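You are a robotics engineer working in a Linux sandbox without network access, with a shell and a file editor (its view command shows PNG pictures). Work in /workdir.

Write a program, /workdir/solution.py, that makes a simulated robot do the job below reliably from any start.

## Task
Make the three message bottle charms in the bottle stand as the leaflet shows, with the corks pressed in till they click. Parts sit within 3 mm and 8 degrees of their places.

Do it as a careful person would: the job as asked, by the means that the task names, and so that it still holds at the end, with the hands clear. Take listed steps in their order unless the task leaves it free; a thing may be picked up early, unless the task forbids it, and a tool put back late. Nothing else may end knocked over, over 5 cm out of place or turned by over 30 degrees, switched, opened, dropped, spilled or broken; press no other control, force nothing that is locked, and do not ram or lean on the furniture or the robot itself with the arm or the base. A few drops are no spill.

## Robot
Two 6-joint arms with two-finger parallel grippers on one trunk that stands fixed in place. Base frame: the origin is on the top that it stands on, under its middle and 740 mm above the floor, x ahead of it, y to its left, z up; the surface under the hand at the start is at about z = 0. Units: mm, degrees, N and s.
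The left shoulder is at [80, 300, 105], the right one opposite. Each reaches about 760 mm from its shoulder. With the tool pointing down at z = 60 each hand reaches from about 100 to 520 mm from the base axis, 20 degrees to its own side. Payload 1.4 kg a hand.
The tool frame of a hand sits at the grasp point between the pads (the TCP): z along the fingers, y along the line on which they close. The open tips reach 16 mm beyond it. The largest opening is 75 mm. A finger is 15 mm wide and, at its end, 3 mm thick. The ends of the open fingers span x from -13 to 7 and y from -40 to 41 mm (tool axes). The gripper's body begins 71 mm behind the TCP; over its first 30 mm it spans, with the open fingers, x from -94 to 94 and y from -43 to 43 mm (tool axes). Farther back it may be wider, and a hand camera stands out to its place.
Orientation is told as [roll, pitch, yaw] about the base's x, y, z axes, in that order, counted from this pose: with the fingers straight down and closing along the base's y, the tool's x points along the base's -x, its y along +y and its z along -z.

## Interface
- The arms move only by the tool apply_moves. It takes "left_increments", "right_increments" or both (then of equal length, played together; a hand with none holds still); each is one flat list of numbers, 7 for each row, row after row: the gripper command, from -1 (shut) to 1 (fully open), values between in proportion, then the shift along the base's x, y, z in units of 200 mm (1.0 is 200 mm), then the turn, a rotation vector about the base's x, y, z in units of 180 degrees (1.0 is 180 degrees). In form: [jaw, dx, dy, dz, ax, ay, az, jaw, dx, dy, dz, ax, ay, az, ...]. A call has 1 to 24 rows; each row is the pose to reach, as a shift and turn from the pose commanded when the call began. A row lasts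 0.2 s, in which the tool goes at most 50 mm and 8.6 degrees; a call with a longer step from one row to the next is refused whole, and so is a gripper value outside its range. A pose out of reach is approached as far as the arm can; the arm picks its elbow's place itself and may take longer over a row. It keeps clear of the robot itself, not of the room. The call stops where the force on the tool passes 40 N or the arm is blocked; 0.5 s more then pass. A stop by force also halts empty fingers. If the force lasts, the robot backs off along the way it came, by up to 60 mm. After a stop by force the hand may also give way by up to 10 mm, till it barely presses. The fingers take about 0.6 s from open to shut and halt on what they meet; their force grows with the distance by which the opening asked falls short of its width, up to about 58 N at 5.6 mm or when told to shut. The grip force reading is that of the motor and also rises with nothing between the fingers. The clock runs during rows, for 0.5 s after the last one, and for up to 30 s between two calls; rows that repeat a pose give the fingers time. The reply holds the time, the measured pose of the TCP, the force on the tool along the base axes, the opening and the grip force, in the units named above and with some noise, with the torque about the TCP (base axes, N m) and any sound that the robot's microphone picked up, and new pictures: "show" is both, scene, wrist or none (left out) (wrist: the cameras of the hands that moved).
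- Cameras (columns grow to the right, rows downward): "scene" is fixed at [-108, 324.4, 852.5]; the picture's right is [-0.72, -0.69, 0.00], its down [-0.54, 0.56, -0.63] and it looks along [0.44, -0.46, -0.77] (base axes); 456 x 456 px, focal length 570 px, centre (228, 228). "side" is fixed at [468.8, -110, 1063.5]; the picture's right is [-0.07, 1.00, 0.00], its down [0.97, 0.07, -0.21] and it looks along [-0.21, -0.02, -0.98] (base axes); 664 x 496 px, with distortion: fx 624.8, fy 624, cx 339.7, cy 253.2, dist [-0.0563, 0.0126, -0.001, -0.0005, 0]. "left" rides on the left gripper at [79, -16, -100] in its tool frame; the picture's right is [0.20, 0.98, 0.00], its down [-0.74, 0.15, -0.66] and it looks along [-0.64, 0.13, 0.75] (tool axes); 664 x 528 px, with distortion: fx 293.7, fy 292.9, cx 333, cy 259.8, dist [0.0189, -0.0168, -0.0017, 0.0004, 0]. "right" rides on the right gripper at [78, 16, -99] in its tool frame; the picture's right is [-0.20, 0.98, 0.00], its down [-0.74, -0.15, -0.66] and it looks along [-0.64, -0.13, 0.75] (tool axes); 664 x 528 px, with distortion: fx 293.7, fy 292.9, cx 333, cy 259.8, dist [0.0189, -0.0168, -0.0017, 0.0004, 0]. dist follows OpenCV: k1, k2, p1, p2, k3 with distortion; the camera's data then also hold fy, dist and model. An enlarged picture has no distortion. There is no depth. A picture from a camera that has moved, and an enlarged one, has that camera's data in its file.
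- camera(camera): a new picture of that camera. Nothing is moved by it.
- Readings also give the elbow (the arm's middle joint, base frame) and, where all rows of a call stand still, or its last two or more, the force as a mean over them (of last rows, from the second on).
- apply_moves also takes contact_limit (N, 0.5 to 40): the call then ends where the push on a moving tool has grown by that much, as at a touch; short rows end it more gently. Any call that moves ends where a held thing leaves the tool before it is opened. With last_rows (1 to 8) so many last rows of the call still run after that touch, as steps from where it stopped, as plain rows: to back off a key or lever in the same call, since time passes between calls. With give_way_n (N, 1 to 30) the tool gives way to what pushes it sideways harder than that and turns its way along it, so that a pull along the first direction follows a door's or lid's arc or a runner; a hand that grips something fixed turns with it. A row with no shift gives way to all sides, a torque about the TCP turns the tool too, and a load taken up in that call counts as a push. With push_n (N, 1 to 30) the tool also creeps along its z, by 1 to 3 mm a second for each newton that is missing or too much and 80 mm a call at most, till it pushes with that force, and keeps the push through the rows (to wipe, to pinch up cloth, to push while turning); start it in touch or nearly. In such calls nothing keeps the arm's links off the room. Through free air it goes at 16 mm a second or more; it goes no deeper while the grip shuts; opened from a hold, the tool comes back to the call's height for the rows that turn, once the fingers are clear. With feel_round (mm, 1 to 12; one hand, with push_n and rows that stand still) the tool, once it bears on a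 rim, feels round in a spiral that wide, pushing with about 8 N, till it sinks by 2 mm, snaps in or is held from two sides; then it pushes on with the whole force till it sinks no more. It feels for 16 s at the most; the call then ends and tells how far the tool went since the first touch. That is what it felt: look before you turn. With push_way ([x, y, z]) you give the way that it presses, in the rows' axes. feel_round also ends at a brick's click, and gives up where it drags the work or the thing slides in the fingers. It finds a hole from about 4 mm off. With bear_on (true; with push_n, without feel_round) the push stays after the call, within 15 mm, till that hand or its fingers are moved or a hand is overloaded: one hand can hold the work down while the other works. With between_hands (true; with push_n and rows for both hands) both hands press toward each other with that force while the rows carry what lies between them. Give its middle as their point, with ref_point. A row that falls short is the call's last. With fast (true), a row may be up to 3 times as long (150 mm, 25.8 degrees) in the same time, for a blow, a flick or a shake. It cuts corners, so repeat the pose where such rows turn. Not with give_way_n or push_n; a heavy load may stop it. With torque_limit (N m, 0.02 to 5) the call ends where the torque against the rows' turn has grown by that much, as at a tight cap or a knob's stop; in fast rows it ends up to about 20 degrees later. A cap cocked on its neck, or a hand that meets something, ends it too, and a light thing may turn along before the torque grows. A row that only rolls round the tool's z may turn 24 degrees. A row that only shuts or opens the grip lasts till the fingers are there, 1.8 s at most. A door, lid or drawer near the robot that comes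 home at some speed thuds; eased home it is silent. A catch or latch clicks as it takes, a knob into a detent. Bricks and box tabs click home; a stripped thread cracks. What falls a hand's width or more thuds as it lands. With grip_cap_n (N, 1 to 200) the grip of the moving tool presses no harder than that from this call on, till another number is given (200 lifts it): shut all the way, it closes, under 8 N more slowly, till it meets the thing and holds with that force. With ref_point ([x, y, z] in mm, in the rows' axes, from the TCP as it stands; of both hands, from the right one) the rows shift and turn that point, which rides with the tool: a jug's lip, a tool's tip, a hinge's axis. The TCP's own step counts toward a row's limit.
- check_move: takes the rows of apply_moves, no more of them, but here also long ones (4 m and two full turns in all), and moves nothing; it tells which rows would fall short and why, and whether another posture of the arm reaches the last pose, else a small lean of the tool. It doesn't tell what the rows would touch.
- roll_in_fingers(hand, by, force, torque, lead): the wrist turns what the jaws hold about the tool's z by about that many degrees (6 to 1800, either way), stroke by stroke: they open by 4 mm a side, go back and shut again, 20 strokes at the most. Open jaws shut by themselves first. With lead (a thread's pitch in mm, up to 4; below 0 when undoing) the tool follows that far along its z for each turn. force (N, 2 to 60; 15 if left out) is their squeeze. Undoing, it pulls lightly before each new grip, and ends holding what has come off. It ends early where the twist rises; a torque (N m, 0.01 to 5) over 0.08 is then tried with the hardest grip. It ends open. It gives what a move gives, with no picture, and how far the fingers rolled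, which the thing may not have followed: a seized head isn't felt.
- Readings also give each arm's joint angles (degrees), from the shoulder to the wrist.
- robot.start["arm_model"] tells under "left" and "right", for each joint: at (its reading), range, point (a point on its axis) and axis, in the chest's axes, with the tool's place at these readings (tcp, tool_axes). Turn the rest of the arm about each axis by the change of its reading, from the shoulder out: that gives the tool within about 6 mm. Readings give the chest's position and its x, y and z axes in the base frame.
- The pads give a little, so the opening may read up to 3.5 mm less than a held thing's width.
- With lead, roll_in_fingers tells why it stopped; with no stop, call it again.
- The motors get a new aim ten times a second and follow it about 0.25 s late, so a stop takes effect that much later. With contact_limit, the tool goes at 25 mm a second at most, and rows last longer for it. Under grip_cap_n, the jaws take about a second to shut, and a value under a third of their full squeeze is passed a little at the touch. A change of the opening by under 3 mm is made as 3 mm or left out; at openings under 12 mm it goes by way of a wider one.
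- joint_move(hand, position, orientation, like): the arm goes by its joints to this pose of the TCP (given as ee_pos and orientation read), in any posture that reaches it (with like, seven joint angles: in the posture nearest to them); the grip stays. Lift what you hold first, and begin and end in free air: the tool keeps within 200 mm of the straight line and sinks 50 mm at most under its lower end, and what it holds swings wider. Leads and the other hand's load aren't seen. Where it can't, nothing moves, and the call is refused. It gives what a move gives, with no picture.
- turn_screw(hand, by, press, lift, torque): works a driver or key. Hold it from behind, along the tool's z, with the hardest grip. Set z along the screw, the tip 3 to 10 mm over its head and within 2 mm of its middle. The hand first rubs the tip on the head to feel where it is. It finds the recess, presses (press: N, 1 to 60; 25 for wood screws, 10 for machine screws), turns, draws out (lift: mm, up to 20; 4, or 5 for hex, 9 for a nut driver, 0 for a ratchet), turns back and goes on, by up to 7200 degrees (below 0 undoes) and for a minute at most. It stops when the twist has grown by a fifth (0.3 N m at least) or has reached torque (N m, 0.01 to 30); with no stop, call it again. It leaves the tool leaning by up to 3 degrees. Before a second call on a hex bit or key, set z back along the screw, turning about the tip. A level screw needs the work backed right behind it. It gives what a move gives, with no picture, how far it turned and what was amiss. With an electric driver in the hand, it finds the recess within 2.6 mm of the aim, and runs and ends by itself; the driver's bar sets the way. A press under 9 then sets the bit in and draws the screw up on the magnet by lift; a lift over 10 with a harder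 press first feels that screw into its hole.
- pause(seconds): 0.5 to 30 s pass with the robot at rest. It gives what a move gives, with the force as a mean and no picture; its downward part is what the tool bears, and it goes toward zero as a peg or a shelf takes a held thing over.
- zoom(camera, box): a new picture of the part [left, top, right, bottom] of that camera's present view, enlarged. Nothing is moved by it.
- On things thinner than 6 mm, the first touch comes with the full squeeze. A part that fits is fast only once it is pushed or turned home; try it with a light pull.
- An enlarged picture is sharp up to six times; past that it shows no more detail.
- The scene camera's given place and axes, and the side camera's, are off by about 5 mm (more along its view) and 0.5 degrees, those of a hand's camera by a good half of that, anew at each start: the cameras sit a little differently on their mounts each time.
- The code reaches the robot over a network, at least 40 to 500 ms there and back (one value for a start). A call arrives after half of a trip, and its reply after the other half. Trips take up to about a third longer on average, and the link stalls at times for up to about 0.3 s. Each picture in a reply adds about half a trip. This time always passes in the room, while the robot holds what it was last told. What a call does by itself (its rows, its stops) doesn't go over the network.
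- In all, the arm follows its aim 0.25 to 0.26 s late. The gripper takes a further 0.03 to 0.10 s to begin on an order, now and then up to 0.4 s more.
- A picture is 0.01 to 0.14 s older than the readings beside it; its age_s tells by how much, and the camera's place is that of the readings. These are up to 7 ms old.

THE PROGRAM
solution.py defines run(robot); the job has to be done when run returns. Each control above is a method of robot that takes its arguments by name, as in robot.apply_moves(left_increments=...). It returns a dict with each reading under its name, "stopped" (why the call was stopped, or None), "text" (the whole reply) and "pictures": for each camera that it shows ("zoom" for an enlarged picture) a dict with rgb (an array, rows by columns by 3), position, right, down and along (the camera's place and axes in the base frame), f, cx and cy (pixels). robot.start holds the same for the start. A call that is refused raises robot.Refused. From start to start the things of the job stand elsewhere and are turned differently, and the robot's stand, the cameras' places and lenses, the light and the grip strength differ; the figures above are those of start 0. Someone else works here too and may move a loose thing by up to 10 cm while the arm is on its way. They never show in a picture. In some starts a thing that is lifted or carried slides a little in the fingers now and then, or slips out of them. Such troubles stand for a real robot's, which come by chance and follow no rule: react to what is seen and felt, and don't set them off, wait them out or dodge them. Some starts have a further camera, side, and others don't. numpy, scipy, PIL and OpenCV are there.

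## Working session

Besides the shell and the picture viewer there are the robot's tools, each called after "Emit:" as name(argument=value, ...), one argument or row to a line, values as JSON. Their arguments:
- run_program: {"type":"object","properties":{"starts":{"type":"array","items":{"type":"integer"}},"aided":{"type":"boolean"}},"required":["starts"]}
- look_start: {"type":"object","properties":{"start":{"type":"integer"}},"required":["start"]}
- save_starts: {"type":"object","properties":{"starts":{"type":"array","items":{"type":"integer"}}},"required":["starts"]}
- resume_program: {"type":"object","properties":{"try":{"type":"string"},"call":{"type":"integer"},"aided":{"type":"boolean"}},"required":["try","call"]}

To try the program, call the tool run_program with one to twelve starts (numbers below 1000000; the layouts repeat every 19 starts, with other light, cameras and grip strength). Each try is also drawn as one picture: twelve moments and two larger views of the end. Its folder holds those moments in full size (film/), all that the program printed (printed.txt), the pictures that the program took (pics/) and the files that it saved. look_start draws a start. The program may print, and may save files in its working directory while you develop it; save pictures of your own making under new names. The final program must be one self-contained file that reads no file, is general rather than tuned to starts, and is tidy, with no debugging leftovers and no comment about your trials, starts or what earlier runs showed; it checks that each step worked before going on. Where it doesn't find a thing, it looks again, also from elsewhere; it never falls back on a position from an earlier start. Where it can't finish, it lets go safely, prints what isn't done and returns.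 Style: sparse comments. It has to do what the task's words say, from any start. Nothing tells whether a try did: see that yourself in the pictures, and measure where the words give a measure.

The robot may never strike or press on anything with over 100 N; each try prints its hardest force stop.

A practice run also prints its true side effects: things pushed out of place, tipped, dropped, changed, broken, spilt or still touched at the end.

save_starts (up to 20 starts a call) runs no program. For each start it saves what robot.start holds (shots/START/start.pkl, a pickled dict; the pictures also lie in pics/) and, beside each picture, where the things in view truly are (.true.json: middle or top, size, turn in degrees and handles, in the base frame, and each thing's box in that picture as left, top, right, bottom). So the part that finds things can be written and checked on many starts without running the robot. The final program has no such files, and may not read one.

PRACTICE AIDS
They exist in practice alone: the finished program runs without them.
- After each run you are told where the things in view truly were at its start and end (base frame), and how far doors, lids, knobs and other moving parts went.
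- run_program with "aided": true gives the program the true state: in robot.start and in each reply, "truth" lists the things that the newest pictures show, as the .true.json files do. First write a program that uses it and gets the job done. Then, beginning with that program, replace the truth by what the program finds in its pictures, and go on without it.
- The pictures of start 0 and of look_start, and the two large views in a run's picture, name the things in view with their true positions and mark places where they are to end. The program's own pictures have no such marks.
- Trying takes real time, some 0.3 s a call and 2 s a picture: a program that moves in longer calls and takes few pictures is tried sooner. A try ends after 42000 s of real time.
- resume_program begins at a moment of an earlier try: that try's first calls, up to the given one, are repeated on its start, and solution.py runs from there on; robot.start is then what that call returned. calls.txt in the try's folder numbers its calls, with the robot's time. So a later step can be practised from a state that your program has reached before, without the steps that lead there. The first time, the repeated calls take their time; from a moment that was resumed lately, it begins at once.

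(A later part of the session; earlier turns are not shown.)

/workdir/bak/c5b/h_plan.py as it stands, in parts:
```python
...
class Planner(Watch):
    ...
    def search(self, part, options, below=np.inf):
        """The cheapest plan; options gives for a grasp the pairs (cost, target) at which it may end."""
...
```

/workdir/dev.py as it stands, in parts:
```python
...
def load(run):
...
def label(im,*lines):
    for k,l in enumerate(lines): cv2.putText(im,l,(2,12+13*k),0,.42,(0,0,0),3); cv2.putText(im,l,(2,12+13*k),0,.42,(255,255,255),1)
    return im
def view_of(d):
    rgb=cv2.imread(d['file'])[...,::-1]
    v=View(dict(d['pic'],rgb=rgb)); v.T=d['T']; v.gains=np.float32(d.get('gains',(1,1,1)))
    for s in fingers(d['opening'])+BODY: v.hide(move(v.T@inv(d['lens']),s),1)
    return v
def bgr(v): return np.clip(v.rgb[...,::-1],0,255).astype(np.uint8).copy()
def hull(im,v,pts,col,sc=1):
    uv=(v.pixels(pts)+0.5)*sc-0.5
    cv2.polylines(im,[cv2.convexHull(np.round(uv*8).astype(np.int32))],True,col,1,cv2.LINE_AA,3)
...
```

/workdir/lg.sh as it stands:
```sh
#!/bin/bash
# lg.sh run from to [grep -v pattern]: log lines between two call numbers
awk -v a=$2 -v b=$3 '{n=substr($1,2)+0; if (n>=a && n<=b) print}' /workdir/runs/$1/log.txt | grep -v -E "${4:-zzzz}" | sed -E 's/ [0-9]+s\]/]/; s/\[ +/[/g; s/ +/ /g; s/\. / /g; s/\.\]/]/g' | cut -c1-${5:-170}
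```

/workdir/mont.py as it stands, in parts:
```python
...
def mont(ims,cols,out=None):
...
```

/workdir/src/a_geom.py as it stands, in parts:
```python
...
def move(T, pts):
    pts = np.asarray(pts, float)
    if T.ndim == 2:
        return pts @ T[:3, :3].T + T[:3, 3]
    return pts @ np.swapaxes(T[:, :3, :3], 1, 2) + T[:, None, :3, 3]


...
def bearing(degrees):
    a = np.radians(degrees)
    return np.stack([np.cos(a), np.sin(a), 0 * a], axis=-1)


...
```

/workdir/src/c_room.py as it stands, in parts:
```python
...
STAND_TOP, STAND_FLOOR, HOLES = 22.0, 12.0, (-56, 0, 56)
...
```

```bash
cd /workdir; ./lg.sh 027_start74 70 135 "NOT|seated|command|look" 170 | head -70
```

```text
[71] gauge f21 bottle [312.8 -141.4 84.4] [-0 0.01 1 ] q0.57 at [9.5 -0.1 25.4] ax [-0.49 0 -0.87] err [-0.6 0 0.4] tilt 0/1
[72] line right left [-1.73 0.42 2.31] 0.22 F [0.2 1 0.2] w 18.7
[73] line right left [-0.71 0.1 -0.87] 0.10 F [0.6 -0.2 -1.2] w 18.7
[75] gauge f22 bottle [313.2 -141.4 60.7] [0 0 1] q0.58 at [9.4 -0.2 25.4] ax [-0.5 0.01 -0.87] err [-0.2 0.1 0.7] tilt 0/0
[76] line right left [1.01 -0.66 -1.59] 0.27 F [0.1 1.9 -0.3] w 18.7
[77] line right left [0.28 -0.29 -0.62] 0.18 F [1.2 -0.2 -0.6] w 18.7
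[78] line right left [0.47 0.42 3.8 ] 0.21 F [-1 -0.2 3.8] w 18.7
[79] line right left [-0.12 -0.16 -3 ] 0.25 F [0.3 0.4 -1.4] w 18.7
[80] line right left [1.25 -0.07 2.45] 0.09 F [-0.3 1 0.6] w 18.7
[82] gauge f23 bottle [315 -141.8 64.3] [-0 -0 1] q0.60 at [9.4 -0.1 25.3] ax [-0.5 0.01 -0.87] err [-0.4 -0.3 0.3] tilt 0/0
[83] line right left [-0.37 0.43 0.57] 0.11 F [0.4 0.5 2.7] w 18.7
[84] line right left [0.12 -0.29 0.26] 0.03 F [-0.3 0.5 0.4] w 18.7
[85] line right left [-0.52 -0.3 6.23] 0.22 F [0.9 0.5 5.4] w 18.7
[86] line right left [-0.68 -1.23 -3.07] 0.33 F [-0.2 0.3 -1.2] w 18.7
[87] line right left [0.27 -0.06 1.85] 0.19 F [0.1 -0.5 1.2] w 18.7
[89] gauge f24 bottle [314.9 -142 63.5] [0 -0 1] q0.61 at [9.3 -0.2 25.3] ax [-0.5 0 -0.87] err [-0.4 0.5 0.5] tilt 0/0
[90] line right left [0.19 0.17 0.98] 0.29 F [0.2 -1.2 0.8] w 18.7
[91] line right left [0.5 0.3 0.27] 0.23 F [0.9 -0.3 0.9] w 18.7
[92] line right left [1.5 -0.41 4.97] 0.26 F [-0.3 -0.6 5 ] w 18.7
[93] line right left [0.64 0.55 -3.93] 0.34 F [-0.3 0.5 -1.2] w 18.7
[94] line right left [-0.22 0.02 1.07] 0.34 F [3.1 1.6 1.4] w 18.7
[96] gauge f25 bottle [313.7 -141.5 62.8] [0.01 0 1 ] q0.59 at [9.3 -0.1 25.3] ax [-0.5 0.01 -0.87] err [0.3 0.1 0.8] tilt 0/0
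[97] line right left [0.1 0.19 0.79] 0.60 F [-0.1 0.9 1 ] w 18.7
[98] line right left [-0.35 -0.39 0.97] 0.50 F [0 1.4 0.6] w 18.7
[99] line right left [-0.09 -0.02 -1.43] 0.50 F [-0.3 0 -0.6] w 18.7
[100] line right left [0.38 0.2 1.83] 0.31 F [1.4 0.6 1.2] w 18.7
[101] line right left [1.34 1.05 3.51] 0.21 F [0.6 0.4 2.3] w 18.7
[102] line right left [0.52 -0.02 -2.72] 0.61 F [-1.3 -0.2 -1.3] w 18.7
[103] line right left [1.17 0.73 2.22] 0.33 F [1.1 -0.1 0.5] w 18.7
[105] gauge f26 bottle [315.1 -141.3 63.8] [0.01 -0 1 ] q0.59 at [9.3 -0.1 25.3] ax [-0.5 0 -0.87] err [-0.2 0.3 -0.2] tilt 0/0
[106] line right left [-0.31 0.56 0.83] 0.32 F [-0.1 -1 1.9] w 18.7
[107] line right left [-0.4 -0.52 1.05] 0.40 F [0 0.3 0.7] w 18.7
[108] line right left [-0.05 -0.16 -1.55] 0.41 F [-0.3 -0.3 -0.4] w 18.7
[109] line right left [0.95 0.31 2.19] 0.26 F [-0.6 0 1.2] w 18.7
[110] line right left [0.38 -0.22 -1.45] 0.40 F [-0.4 0.5 -0.1] w 18.7
[111] line right left [0.53 -0.11 1.33] 0.32 F [0.7 -0.4 1.2] w 18.7
[112] line right left [0.42 -0.11 5.42] 0.20 F [0.7 0 5.8] w 18.7
[113] line right left [-0.87 -0.79 -3.67] 0.51 F [0.1 1.2 -1.9] w 18.7
[114] line right left [0.83 0.22 2.82] 0.09 F [0.3 -0.2 0.3] w 18.7
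[116] gauge f27 bottle [314.8 -141.2 64.7] [0 -0 1] q0.57 at [9.3 -0 25.3] ax [-0.5 0 -0.86] err [0.5 -0.6 0.7] tilt 0/0
[117] line right left [-0.13 -0.8 -0.95] 0.49 F [1.6 -0.4 0.3] w 18.7
[118] line right left [0.55 1.2 0.76] 0.16 F [-0.4 -0.8 0.3] w 18.7
[119] line right left [-1.11 0.1 -2.76] 0.49 F [1.2 1.1 -1.3] w 18.7
[120] line right left [-0.44 0.25 0.92] 0.39 F [0.1 -0.3 -0.3] w 18.7
[121] line right left [-0.17 -0.44 -1.87] 0.38 F [-0.1 1.2 -2.1] w 18.7
[122] line right left [-0.16 -0.31 1.73] 0.38 F [0.1 -0.5 0.7] w 18.7
[123] line right left [1.91 1.04 3.66] 0.09 F [-0.5 -0.3 1.5] w 18.7
[124] line right left [1.44 1.46 -1.93] 0.49 F [0.6 0.3 -1.1] w 18.7
[125] line right left [1.57 0.49 2.02] 0.29 F [-0.2 1.3 0.8] w 18.7
[127] gauge f28 bottle [315.1 -141.8 63.7] [0.01 0 1 ] q0.58 at [9.3 -0.1 25.2] ax [-0.5 0 -0.87] err [-0.2 -0.2 0.7] tilt 0/0
[128] line right left [-0.35 -0.19 0.71] 0.49 F [0.2 1.9 -0.4] w 18.7
[129] line right left [0.21 0.11 1.74] 0.23 F [-0.1 0.5 0.6] w 18.7
[130] line right left [0.32 0.27 5.61] 0.44 F [-2.3 -1.1 3.6] w 18.7
[130] TROUBLE install bottle 0 the bottle does not go in
[133] gauge f29 bottle [398.3 -184.5 70.5] [-0 -0 1] q0.59 at [9.3 -0.1 25 ] ax [-0.5 0 -0.87] err [0.3 -0.5 0.5] tilt 0/0
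[134] line right left [-0.58 -0.84 0.2 ] 0.24 F [0.5 0.2 0 ] w 18.7
[135] line right left [0.65 -0.47 -0.02] 0.17 F [0.1 0.2 0.1] w 18.7
```

```bash
cd /workdir; cat big.py | head -30; ./lg.sh 027_start74 60 135 "NOT|seated|command|line|gauge" 170 | head -14; ./lg.sh 027_start74 135 190 "NOT|seated|command|look" 170 | tail -22; grep -n "^RACKS" -B8 -A12 src/c_room.py; grep -n "^SOLIDS" -A8 src/d_parts.py
```

```text
# big.py run fit... : larger drawings of fits
from dev import *
run=sys.argv[1]; V=load(run); F=pickle.load(open(f'runs/{run}/fits.pkl','rb')); ims=[]
for i in map(int,sys.argv[2:]):
    f=F[i]; p=Part(f['kind'],f['colour'],f['T']); ims.append(label(draw(view_of(V[f['view']]),p,f['T'],400,half=p.reach*0.8+6),f"f{i} {f['tag']} {p.look}",f['text'][:48]))
mont(ims,min(len(ims),4),'v/a.png')
[61] look v35 right [43 42 -37 52 -1 2] ['bo'] inno [0.52 0.15]
[62] follow f20 bottle [452.5 68.1 37.8] [-0 0 1] err [-0.8 -0.7 0.8] tilt 0/0
[67] jaw 0 {'grip_cap_n': 35} 18.7 33.9
[70] look v37 right [33 -14 31 40 -0 2] ['bo', 'st'] inno [0.65 0.12]
[74] look v39 right [32 -13 37 35 -1 2] ['bo', 'st'] inno [0.53 0.05]
[81] look v41 right [32 -13 36 35 -1 2] ['bo', 'st'] inno [0.5 0.07]
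[88] look v43 right [32 -14 36 35 -1 2] ['bo', 'st'] inno [0.49 0.19]
[95] look v45 right [32 -13 36 35 -1 2] ['bo', 'st'] inno [0.3 0.03]
[104] look v47 right [32 -13 36 35 -1 2] ['bo', 'st'] inno [0.5 0.18]
[115] look v49 right [32 -14 36 35 -1 2] ['bo', 'st'] inno [0.29 0.09]
[126] look v51 right [32 -13 36 35 -1 2] ['bo', 'st'] inno [0.41 0.15]
[130] TROUBLE install bottle 0 the bottle does not go in
[132] look v53 right [19 -1 24 34 -1 3] ['bo'] inno [0.3 0.09]
[161] line left left [0.28 0.6 0.59] 0.24 F [0.7 -3.8 1.2] w 19.0
[162] line left left [-0.26 0.03 -0.12] 0.25 F [0.1 0.1 0.3] w 19.0
[163] line left left [-0.48 0.6 1.48] 0.24 F [-0.5 0.5 0.5] w 19.0
[164] jaw 35.5 {} 35.0 0.1
[167] follow f34 bottle [160.8 -110.8 10.7] [0.29 -0.96 -0.01] err [0.2 0.4 0.7] tilt 91/90
[167] PLAN bottle [161 -111 10] [0.29 -0.96 -0 ] right home cost 34 at [-13.8 0 22.6] lean -56 open 33.5 fab 390 1s
[169] jaw 33.5 {} 32.6 0.1
[172] follow f35 bottle [160.8 -110.5 9.8] [0.29 -0.96 -0.01] err [0.2 0.7 -0.2] tilt 91/90
[173] line right left [0.45 -1.27 -0.18] 0.46 F [0.1 -0.3 0.8] w 32.6
[174] line right left [-0.5 0.14 1.42] 0.42 F [-0.3 -0.2 0.3] w 32.6
[175] line right left [0.23 0.55 0.51] 0.39 F [0.4 -0.2 1 ] w 32.6
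[176] line right left [-0.28 -0.04 0.62] 0.36 F [-0.9 -0.8 1.1] w 32.6
[177] jaw 0 {'grip_cap_n': 35} 19.2 35.3
[181] gauge f36 bottle [312.7 -198 84.1] [0 -0 1] q0.65 at [-13.4 -0 22.4] ax [0.83 -0 -0.56] err [0.5 0 0.1] tilt 0/0
[182] line right left [-0.87 0.89 0.88] 0.32 F [0.3 0.5 0.5] w 19.2
[183] line right left [-0.14 0.93 -0.56] 0.30 F [-0.6 -0.4 0.1] w 19.2
[185] gauge f37 bottle [313.7 -197 60.9] [0.01 -0 1 ] q0.66 at [-13.6 0.1 22.3] ax [0.83 -0 -0.56] err [0.5 -0 -0.1] tilt 0/0
[186] line right left [-0.1 -0.29 -0.14] 0.34 F [0 1 0.4] w 19.2
[187] line right left [0.52 -0.1 -0.26] 0.50 F [-0.2 0.2 0.2] w 19.2
[188] line right left [0.3 -0.86 3.81] 0.45 F [-0.4 0.6 0.4] w 19.2
[189] line right left [0.12 -0.8 -1.09] 0.29 F [0.1 0.6 -1.3] w 19.2
[190] line right left [0.71 0.03 2.37] 0.38 F [0 0.5 0.6] w 19.2
1-
2-
3-# ---------------------------------------------------------------- boards and stand
4-
5-# In their own frames x runs along the rows of holes. A rack is (y, half length, half width, top, holes, radius).
6-BOARD, FELT, FELT_Z = (120, 130, 8), (115, 125), 8.45
7-STAND_TOP, STAND_FLOOR, HOLES = 22.0, 12.0, (-56, 0, 56)
8:RACKS = {
9-    "bottle board": [(60, 84, 25, 20, HOLES, 10.9), (-50, 84, 25, 18, HOLES, 8.0)],
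10-    "scroll board": [(60, 100, 20, 18, (-75, -25, 25, 75), 6.9)],
11-    "stand": [(0, 84, 25, STAND_TOP, HOLES, 10.5)],
12-}
13-BRIGHTER, LESS_BLUE = np.array([1.0, 0, 0]), np.array([1.0, 0, -1])
14-
15-
16-def fixture_edges(name, eye):
17-    """Points on a fixture's edges, their directions, outward normals and the outward change of colour."""
18-    rows = []
19-
20-    def box(y, a, b, z, change, wanted=lambda n, facing: True):
19:SOLIDS = {"bottle": [TUBE, COLLAR], "cork": [HEAD, SHANK, EYELET], "scroll": [ROLL], "pearl": [BALL]}
20-
21-# Edges to look for: (sort, solid or circle, solids that hide it, spacing, weights of own colour, of light, of any contrast).
22-EDGES = {
23-    "bottle": [("outline", BORE, [COLLAR], 3.0, (1.2, 0, 0.15)), ("outline", TUBE, [COLLAR], 4.0, (0.4, 0, 0.8)),
24-               ("outline", COLLAR, [BORE], 1.5, (0, 0, 1.0)), ("band", (24, 10, -1), [], 1.5, (-0.5, 0, 0.8)),
25-               ("face", (29, 10.05, 1), [], 1.5, (0, 2.0, 0.3)), ("face", (29, 8.5, 1), [], 1.5, (0, -2.0, 0.3)),
26-               ("inner", (24, 8.5, -1), [], 1.5, (0, 0, 1.0))],
27-    "cork": [("outline", HEAD, [SHANK], 1.2, (1.2, 0, 0.25)), ("outline", SHANK, [HEAD], 1.2, (1.2, 0, 0.25))],
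```

```bash
cd /workdir; python3 - <<'E'
from dev import *
V=load('027_start74'); ims=[]
for k in (39,40,41,42,51,52):
    im=cv2.imread(V[k]['file']); v=view_of(V[k])
    if V[k]['tag']=='wide':
        im=bgr(v); S=V[k]['places']['stand']; im=cv2.resize(im,None,fx=3,fy=3,interpolation=cv2.INTER_CUBIC)
        for x in HOLES: hull(im,v,move(S,10.5*bearing(np.arange(0,360,10.))+(x,0,22)),(0,0,255),3)
        im=im[250:778,700:1364]
    ims.append(label(im,f"v{k} n{V[k]['n']}"))
mont(ims,2,'v/a.png')
E
sed -n 8,19p src/d_parts.py; grep -n "def update" -A52 src/c_room.py
```

```text
PEARLS, SCROLLS = ("pink", "yellow", "teal"), ("blue", "green", "red")
WOOD = np.array([0.175, 0.32])
# How glassy a tint is: glass makes wood and felt a little greener, and the pink fabric paler.
GLASS = ((-0.3, 0.07, 0.15, 0.26, 0.38), (6, -1.4, 1.5, 1.5, -1.2))

# Convex solids of revolution as (z, radius) pairs; z points to the end that belongs on top.
TUBE, BORE, COLLAR = ((-29, 8.3), (-27.5, 9.75), (24, 9.75)), ((-26, 7.5), (24, 7.5)), ((24, 10), (29, 10))
HEAD, SHANK = ((-6, 9.75), (5, 9.75), (6, 8.8)), ((-14, 6.2), (-12, 7.25), (-6, 7.25))
EYELET, EYELET_Z, EYELET_RADIUS = ((6, 1.5), (8, 3.6), (11, 3.6), (13.2, 1.5)), 9.5, 3.0
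ROLL, BAND = ((-15, 5.5), (-14.5, 6), (14.5, 6), (15, 5.5)), ((-7, 6.15), (7, 6.15))
BALL = tuple((6.5 * math.sin(a), 6.5 * math.cos(a)) for a in np.linspace(-1.5, 1.5, 17))
SOLIDS = {"bottle": [TUBE, COLLAR], "cork": [HEAD, SHANK, EYELET], "scroll": [ROLL], "pearl": [BALL]}
254:    def update(self, view, hand, camera):
255-        """Takes in a wide picture; gives the fixtures that matched and those that are not where they were."""
256-        names, lost, share = list(self.places()), [], {}
257-        while names:
258-            doubt = self.doubt(view, hand, camera, names)
259-            boards = [name for name in names if name != "stand"]
260-            start = self.aimed(view, hand, camera, boards) if doubt > 7 and boards else self.x
261-            x, P, tally = self.fit(view, hand, camera, names, self.x, self.P, 3 + 3 * doubt, start)
262-            share = {name: len(good) / shown for name, (good, shown) in tally.items() if shown > 70}
263-            worst = min(share, key=share.get, default=None)
264-            if worst is None or share[worst] > 0.3:
265-                if share:
266-                    self.x, self.P = x, P
267-                break
268-            names.remove(worst)
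269-            del share[worst]
270-            lost.append(worst)
271-        view.T = camera(self[hand])
272-        return list(share), lost
273-
274-    def find(self, view, hand, camera, name):
275-        """Looks for a fixture anywhere in a wide picture."""
276-        taken = {other: place for other, place in self.places().items() if other != name}
277-        k, best = self.index[name], (0.0, None, None)
278-        for guess in guess_places(view, name, taken):
279-            prior, P = self.x.copy(), self.P.copy()
280-            prior[k], P[k], P[:, k] = guess, 0, 0
281-            P[k, k] = np.square([30, 30, 10])
282-            x = prior
283-            for _ in range(2):
284-                x, after, tally = self.fit(view, hand, camera, [name], prior, P, 4.5 if name == "stand" else 14, x)
285-            good, shown = tally[name]
286-            whole = shown > 220
287-            if name == "stand":
288-                whole = all((norm(good - (hole, 0, STAND_TOP)) < 12).sum() >= 7 for hole in HOLES)
289-            if whole and len(good) / max(shown, 1) > best[0]:
290-                best = (len(good) / shown, x, after)
291-        if best[0] < (0.4 if name == "stand" else 0.6):
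292-            return False
293-        _, self.x, self.P = best
294-        self.known.add(name)
295-        view.T = camera(self[hand])
296-        return True
```

View /workdir/v/a.png

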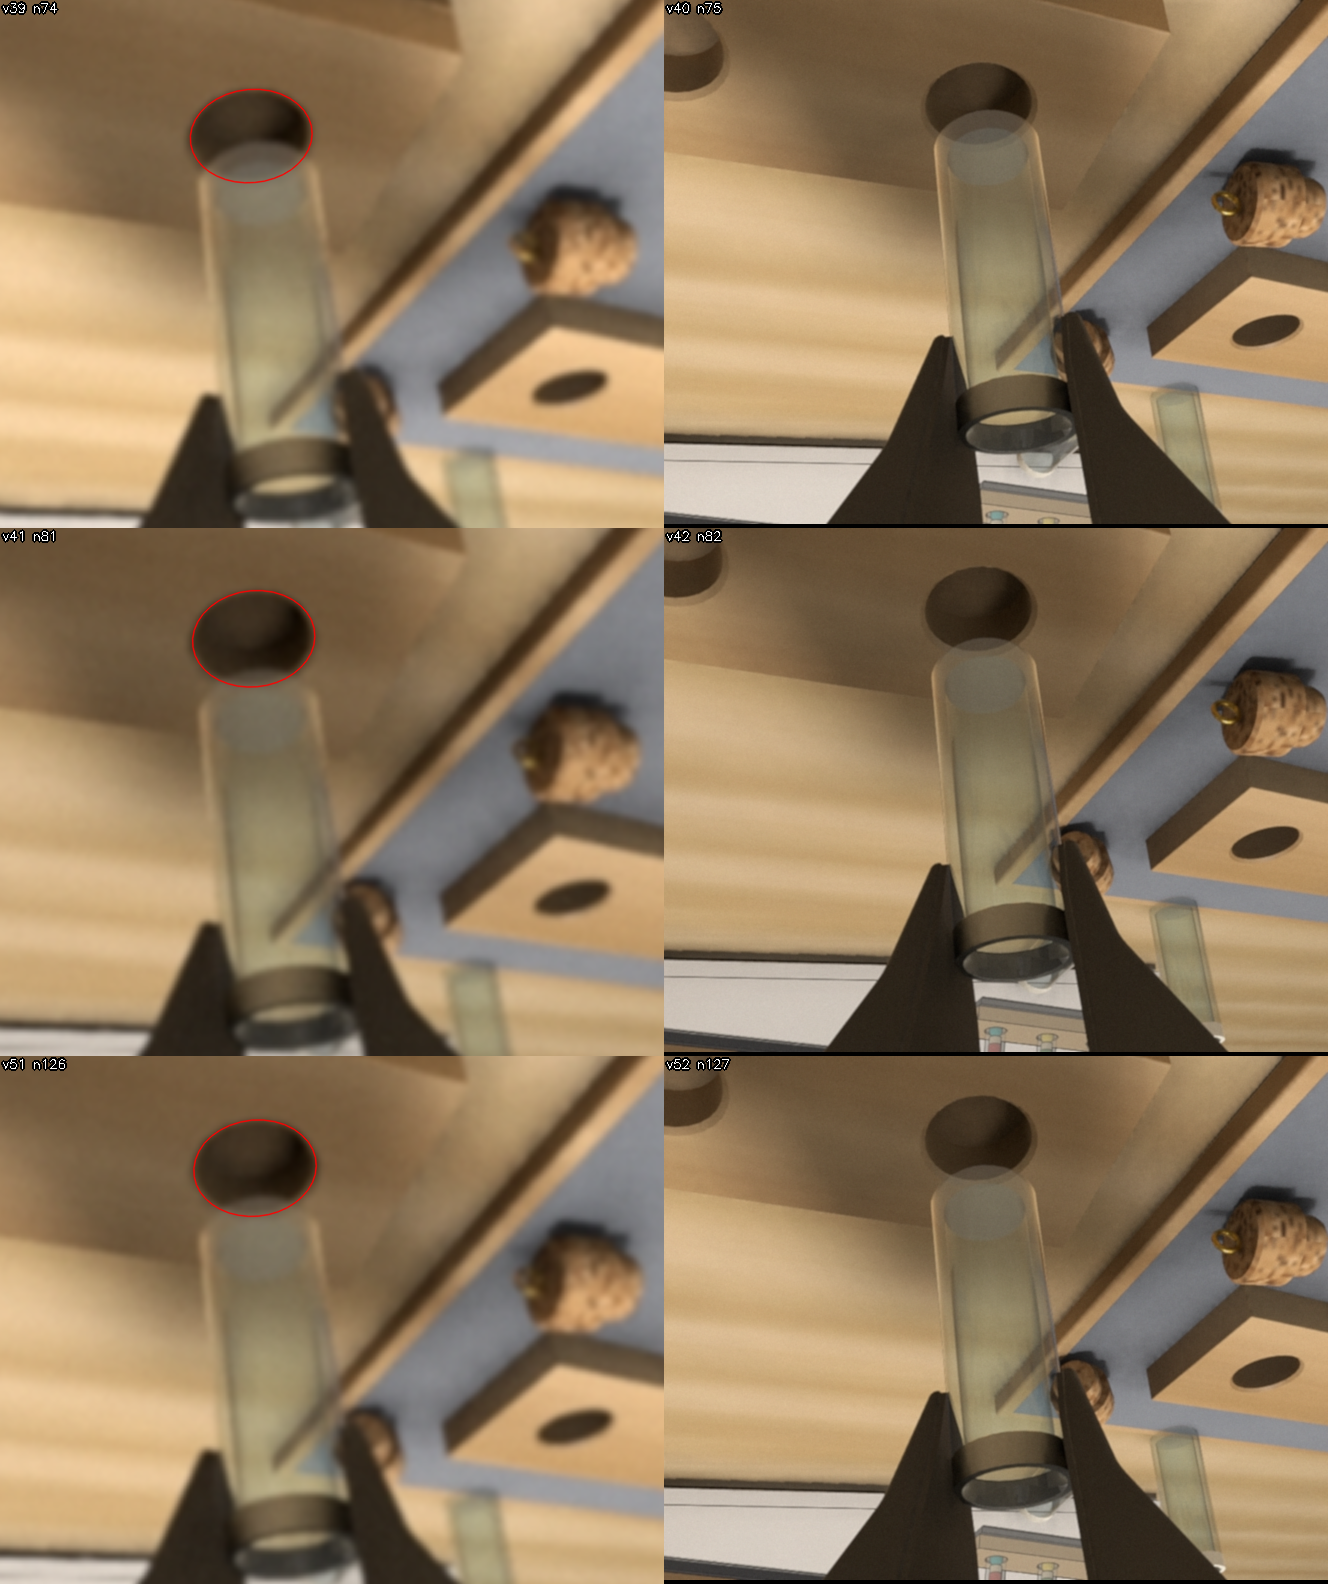

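```bash
cd /workdir; cat > ins.py <<'E'
import re,glob,sys,collections,numpy as np
# for each insertion attempt: kind, last lateral miss before, shortfall, force at the 'inside' move
rows=collections.defaultdict(list)
for f in sorted(sum([glob.glob(f'runs/{r}_*/log.txt') for r in sys.argv[1:]],[])):
    L=open(f).read().split('\n'); kind=None; seq=None; pre=0
    for i,l in enumerate(L):
        m=re.search(r'BEGIN install (\w+)',l)
        if m: kind=m[1]
        if ' gauge ' in l:
            seq=[] if pre==2 or pre>=5 else None; pre=0; continue
        m=re.search(r'line \w+ left \[(.*?)\] \S+ F \[(.*?)\]',l)
        if m:
            pre+=1
            if seq is not None:
                seq.append((np.array(m[1].split(),float),np.array(m[2].split(),float)))
                k=len(seq)
                if k%2==1 and k>1 and (np.hypot(*seq[-2][0][:2])<0.6 or k==7):
                    rows[kind].append((seq[-1][0][2],seq[-1][1][2],np.hypot(*seq[-1][0][:2]),f[5:16],l.split()[0],k)); seq=None
        elif 'jaw' in l: seq=None; pre=0
for k,r in rows.items():
    r.sort(); z=np.array([x[0] for x in r]); print(k,len(r),np.percentile(z,[10,50,75,90]).round(1),'rounds',np.bincount([x[5]//2 for x in r]))
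    print('  ',' '.join('%s%s:%.1f/%.0fN'%(x[3][-2:],x[4],x[0],x[1]) for x in r if x[0]>2.6))
E
python3 ins.py 020 027
```

```text
bottle 103 [-0.5  3.1  5.4  6.2] rounds [ 0 59 33 11]
   67[95:2.7/1N 74[262:2.9/1N 74[202:3.0/1N 42[175:3.1/4N 70[84:3.1/2N 40[132:3.3/2N 53[147:3.5/1N 42[124:3.7/7N 74[78:3.8/4N 74[188:3.8/0N 64[135:4.0/2N 69[82:4.0/2N 52[153:4.1/3N 52[146:4.3/5N 52[137:4.3/3N 46[287:4.7/3N 40[123:4.8/3N 74[92:5.0/5N 64[207:5.0/5N 46[125:5.0/5N 46[240:5.1/3N 46[224:5.1/5N 53[90:5.1/5N 46[249:5.1/3N 46[114:5.2/4N 53[83:5.2/4N 40[193:5.2/6N 46[233:5.4/4N 74[195:5.4/4N 74[112:5.4/6N 40[184:5.6/5N 74[130:5.6/4N 40[114:5.6/5N 53[131:5.6/6N 53[138:5.7/5N 68[192:5.7/6N 75[161:5.7/4N 64[128:5.7/5N 68[185:5.8/6N 64[184:5.8/6N 64[200:5.9/4N 68[160:6.0/6N 40[175:6.0/6N 68[169:6.2/5N 68[178:6.2/4N 74[85:6.2/5N 64[142:6.3/6N 68[153:6.4/5N 75[143:6.4/6N 64[191:6.5/6N 68[146:6.5/4N 64[218:6.5/4N 42[133:6.8/6N 75[152:7.0/5N 64[121:7.7/6N
pearl 45 [-0.2  0.4  0.9  1.1] rounds [ 0 31  9  5]
   
scroll 48 [-0.6  0.5  1.   1.3] rounds [ 0 33 10  5]
   
cork 47 [-0.1  0.6  1.   1.3] rounds [ 0 30 10  7]
   
```

```bash
cd /workdir; python3 - <<'E'
import pickle,glob,numpy as np
for run in sorted(glob.glob('runs/02[07]_*')):
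    V=pickle.load(open(run+'/views.pkl','rb')); out={}
    for v in V:
        for t in v['truth'] or []:
            if t['name'] in ('bottle stand','bottle board','scroll board','bottle charm leaflet'): out.setdefault(t['name'],[]).append(t['centre'])
    print(run[5:],{k.split()[0][0]+k.split()[-1][0]:float(np.ptp(v,axis=0).max()) for k,v in out.items()},end='; ')
E
echo; ./lg.sh 027_start68 296 345 "NOT|seated|command|look|line" 190 | head -24; ./lg.sh 027_start67 96 135 "NOT|command|look|line" 190 | head -24
```

```text
020_start40 {'sb': 0.0, 'bs': 0.0, 'bb': 0.0, 'bl': 0.0}; 020_start42 {'sb': 0.0, 'bs': 0.0, 'bl': 0.0, 'bb': 0.0}; 020_start46 {'sb': 0.0, 'bs': 0.0, 'bl': 0.0, 'bb': 0.0}; 020_start51 {'sb': 0.0, 'bs': 1.0, 'bl': 0.0, 'bb': 0.0}; 020_start52 {'sb': 0.0, 'bs': 0.0, 'bb': 0.0, 'bl': 0.0}; 020_start53 {'sb': 0.0, 'bs': 0.0, 'bl': 0.0, 'bb': 0.0}; 027_start63 {'sb': 0.0, 'bs': 0.0, 'bl': 0.0, 'bb': 0.0}; 027_start64 {'sb': 0.0, 'bs': 0.0, 'bb': 0.0, 'bl': 0.0}; 027_start67 {'sb': 0.0, 'bs': 0.0, 'bb': 0.0, 'bl': 0.0}; 027_start68 {'sb': 0.0, 'bs': 0.0, 'bb': 0.0, 'bl': 0.0}; 027_start69 {'sb': 0.0, 'bs': 0.0, 'bl': 0.0, 'bb': 0.0}; 027_start70 {'sb': 0.0, 'bs': 0.0, 'bl': 0.0, 'bb': 0.0}; 027_start71 {'sb': 0.0, 'bs': 0.0, 'bb': 0.0, 'bl': 0.0}; 027_start73 {'sb': 1.0, 'bs': 0.0, 'bb': 0.0, 'bl': 0.0}; 027_start74 {'sb': 0.0, 'bs': 0.0, 'bb': 0.0, 'bl': 0.0}; 027_start75 {'sb': 0.0, 'bs': 0.0, 'bb': 0.0, 'bl': 0.0}; 
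[296] jaw 27.0 {} 28.5 0.1
[300] follow f59 teal pearl [330.5 -580.3 14.9] [-0 -0 1] err [0 0.2 -0.1] tilt 0/0
[305] jaw 0 {'grip_cap_n': 14} 11.7 20.2
[309] gauge f60 teal pearl [259.4 -351.1 118.2] [0 -0.01 1 ] q0.64 at [-3.8 -0.1 10.7] ax [-0 0 -1] err [0 0.7 0.2] tilt 0/10
[309] follow f61 bottle [258.3 -350.9 41.3] [0.01 -0 1 ] err [-0 -0 0.3] tilt 0/0
[313] TROUBLE install pearl 2 the teal pearl does not show in the fingers
[317] gauge f62 teal pearl [280.1 -447.8 58 ] [-0 0 1] q0.67 at [-3.7 -0.1 10.8] ax [0 0 -1] err [0.3 -0 -0 ] tilt 0/10
[322] jaw 29.0 {} 28.5 0.1
[325] follow f63 teal pearl [280.3 -448.1 15.2] [-0 0.01 1 ] err [-0.5 -0.4 0.2] tilt 0/10
[325] BEGIN install pearl 2 clock 565.8
[328] seen f64 teal pearl [280.4 -448.2 14.8] [-0.02 -0.01 1 ] q0.93 c0.97 m0.020 k-0.2 err [-0.3 -0.4 -0.2] tilt 1/10
[328] PLAN teal pearl [280 -448 15] [-0 0 1] right home cost 10 at [-0 -0 13.5] lean 0 open 27.0 fab 550 4s
[329] jaw 27.0 {} 28.5 0.0
[332] follow f65 teal pearl [280.2 -448.3 14.9] [0 -0 1] err [-0.4 -0.5 -0.1] tilt 0/10
[337] jaw 0 {'grip_cap_n': 14} 11.7 20.0
[341] gauge f66 teal pearl [259.3 -351.7 117 ] [-0.01 0 1 ] q0.71 at [1.1 -0.2 13 ] ax [-0 0 -1] err [0.1 0.2 0 ] tilt 0/10
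[341] follow f67 bottle [258.3 -350.8 41.2] [0 -0 1] err [0.1 0.1 0.2] tilt 0/0
[345] gauge f68 teal pearl [259 -351.1 88.3] [-0.01 0 1 ] q0.71 at [1 -0.2 12.9] ax [-0 0 -1] err [0.8 -0.3 0.3] tilt 0/9
[345] follow f69 bottle [258.1 -350.8 41.2] [0.01 -0.01 1 ] err [-0.1 0.1 0.2] tilt 1/0
[97] jaw 35.5 {} 35.6 0.0
[101] PEER 0 v56 slant 1 []
[101] follow f35 bottle [257 -247.6 40.9] [0.01 -0 1 ] err [0.1 -0 -0.1] tilt 0/0
[101] seated [257.1 -247.6 41 ] err [0.3 -0.1 -0 ] tilt 0/0
[101] BEGIN install bottle 1 clock 183.4
[104] seen f36 bottle [444.2 -85.4 24.7] [0.9 -0.15 0.41] q0.68 c0.77 m0.014 k1.0 err [-2.3 -1.1 2.7] tilt 66/62
[104] seated [442.9 -86.9 27.7] err [-3.6 -2.6 5.7] tilt 65/62
[104] PLAN bottle [443 -87 28] [0.9 -0.15 0.42] right relay cost 40 at [19 0 12] lean 90 open 33.5 fab 175 4s
[105] jaw 33.5 {} 32.6 0.1
[108] follow f37 bottle [442.4 -82.5 25.2] [0.9 -0.15 0.42] err [-4.1 1.8 3.2] tilt 65/62
[108] seated [440.5 -82 27.3] err [-6 2.3 5.3] tilt 66/62
[108] TROUBLE install bottle 1 no room to take the bottle
[109] BEGIN install bottle 2 clock 200.5
[112] seen f38 bottle [460.5 -54.4 13.5] [0.98 -0.19 0.05] q0.59 c0.71 m0.008 k1.0 err [-3.4 1.2 3.5] tilt 87/90
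[112] seated [460.2 -54.4 14.5] err [-3.7 1.3 4.5] tilt 90/90
[112] PLAN bottle [460 -54 15] [0.98 -0.19 0 ] right relay cost 66 at [16.8 -0 3.1] lean 118 open 27.5 fab 115 4s
[113] jaw 27.5 {} 27.5 0.2
[116] follow f39 bottle [461.9 -50.9 13.4] [0.99 -0.17 0.01] err [-2 4.7 3.4] tilt 90/90
[116] seated [461.8 -50.8 13.7] err [-2.1 4.8 3.7] tilt 90/90
[123] jaw 0 {'grip_cap_n': 35} 18.0 33.4
[127] gauge f40 bottle [355.7 -255.9 56.3] [0.15 -0.99 0.01] q0.45 at [19.1 -0 6.5] ax [-0.89 -0.01 0.46] err [-0.1 3 3.3] tilt 89/90
[132] jaw 35.5 {} 35.0 0.1
[135] follow f41 bottle [354.9 -254.9 12.1] [0.14 -0.99 0.03] err [0.1 4 2.1] tilt 88/90
[135] seated [355 -257 10.6] err [0.3 1.9 0.6] tilt 89/90
```

```bash
cd /workdir; python3 big.py 027_start67 36 37 38 39 40 41 35 34; ./lg.sh 027_start67 135 260 "NOT|command|look|line|jaw" 150 | grep -E "bottle|seated" | head -40
```

```text
[135] follow f41 bottle [354.9 -254.9 12.1] [0.14 -0.99 0.03] err [0.1 4 2.1] tilt 88/90
[135] seated [355 -257 10.6] err [0.3 1.9 0.6] tilt 89/90
[135] PLAN bottle [355 -257 11] [0.14 -0.99 0.01] right home cost 30 at [15.8 0 22.6] lean 56 open 33.5 fab 389 0s
[139] follow f42 bottle [354.4 -259.2 9.9] [0.16 -0.99 0.01] err [-0.2 -0 -0.1] tilt 89/90
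[139] seated [354.4 -259.2 9.9] err [-0.2 0 -0.1] tilt 90/90
[148] gauge f43 bottle [253.4 -360.5 82.2] [-0.01 0.04 1 ] q0.64 at [16.8 -0.6 22.2] ax [-0.81 0.01 -0.59] err [0.5 0.1 0.2] tilt 2/1
[152] gauge f44 bottle [255 -360.5 63 ] [0.01 -0.01 1 ] q0.65 at [16.9 -0.6 22.2] ax [-0.81 0.01 -0.58] err [0.1 -0.9 0 ] tilt 1/3
[165] follow f45 bottle [254.8 -359.2 41 ] [-0 0 1] err [-0.2 0.4 -0 ] tilt 0/0
[165] seated [254.7 -359.1 41 ] err [-0.2 0.5 -0 ] tilt 0/0
[165] BEGIN install bottle 1 clock 279.3
[168] seen f46 bottle [443.4 -86.2 25 ] [0.9 -0.15 0.4 ] q0.73 c0.84 m0.015 k1.0 err [-3.1 -1.5 3 ] tilt 66/62
[168] seated [442.4 -87.5 27.6] err [-4.1 -2.7 5.6] tilt 65/62
[168] PLAN bottle [442 -87 28] [0.9 -0.15 0.42] right relay cost 67 at [16.8 0 1.1] lean 118 open 33.5 fab 166 3s
[172] follow f47 bottle [442.2 -84.1 23.9] [0.91 -0.15 0.39] err [-4.2 0.6 1.9] tilt 67/62
[172] seated [442.2 -84.1 23.9] err [-4.2 0.6 1.9] tilt 67/62
[181] gauge f48 bottle [352.9 -258.9 56.5] [0.82 -0.37 0.44] q0.56 at [15.8 -0.4 3.7] ax [-0.91 -0 0.41] err [-0.7 0.3 0.5] tilt 64/64
[189] NOFOLLOW f49 bottle [352.9 -256.3 20.6] [0.84 -0.38 0.38] err [0.5 14.9 10.6] tilt 67/90
[192] seen f50 bottle [347.9 -267.3 15.9] [0.89 -0.45 0.04] q0.59 c0.67 m0.009 k1.0 err [-4.5 3.9 5.9] tilt 88/90
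[192] seated [347.6 -267 16.9] err [-4.8 4.2 6.9] tilt 90/90
[192] PLAN bottle [348 -267 17] [0.89 -0.45 0 ] right relay cost 56 at [19 0 8] lean 90 open 33.5 fab 362 3s
[196] follow f51 bottle [348.8 -267.5 16.6] [0.89 -0.45 0 ] err [-3.5 3.7 6.6] tilt 90/90
[196] seated [348.8 -267.5 16.6] err [-3.5 3.7 6.6] tilt 90/90
[205] gauge f52 bottle [353.5 -303.8 56.7] [0.89 -0.45 0 ] q0.37 at [20.8 1.6 8.6] ax [-1 -0 -0.01] err [-3.2 3.5 5.7] tilt 90/90
[213] follow f53 bottle [352.3 -305.4 14.4] [0.89 -0.45 0.03] err [-2.5 1.8 4.4] tilt 88/90
[213] seated [352.4 -305.5 14.5] err [-2.3 1.8 4.5] tilt 90/90
[213] PLAN bottle [352 -305 14] [0.89 -0.45 0 ] right relay cost 56 at [19 0 8] lean 90 open 33.5 fab 397 5s
[217] follow f54 bottle [353.6 -306 12.7] [0.89 -0.46 0 ] err [-1.2 1.2 2.7] tilt 90/90
[217] seated [354.7 -306.9 10.2] err [-0 0.3 0.2] tilt 90/90
[226] gauge f55 bottle [351.2 -255.4 54 ] [0.15 -0.99 0.01] q0.54 at [18.3 -0.4 7.8] ax [-1 -0 -0.01] err [-0.4 0.7 0 ] tilt 90/90
[234] follow f56 bottle [351.5 -256.6 8.7] [0.15 -0.99 0.02] err [-0.1 -0.4 -1.3] tilt 89/90
[234] seated [351.6 -256.2 9.7] err [0 0 -0.3] tilt 90/90
[234] PLAN bottle [352 -256 10] [0.15 -0.99 0 ] right home cost 37 at [15.8 0 22.6] lean 56 open 33.5 fab 387 1s
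[238] follow f57 bottle [351.6 -256.3 9.4] [0.15 -0.99 0.01] err [0 -0 -0.6] tilt 90/90
[238] seated [351.6 -256.3 9.9] err [0.1 0 -0.1] tilt 90/90
[247] gauge f58 bottle [254.2 -304.1 84.3] [-0.01 -0.01 1 ] q0.63 at [16.2 -0.2 22.4] ax [-0.82 0 -0.57] err [-0.4 -0.4 0.3] tilt 1/0
[251] gauge f59 bottle [254.7 -304.4 62.5] [0.01 0.01 1 ] q0.62 at [16.2 -0.2 22.5] ax [-0.83 0.01 -0.56] err [0.1 0.3 0.5] tilt 1/1
```

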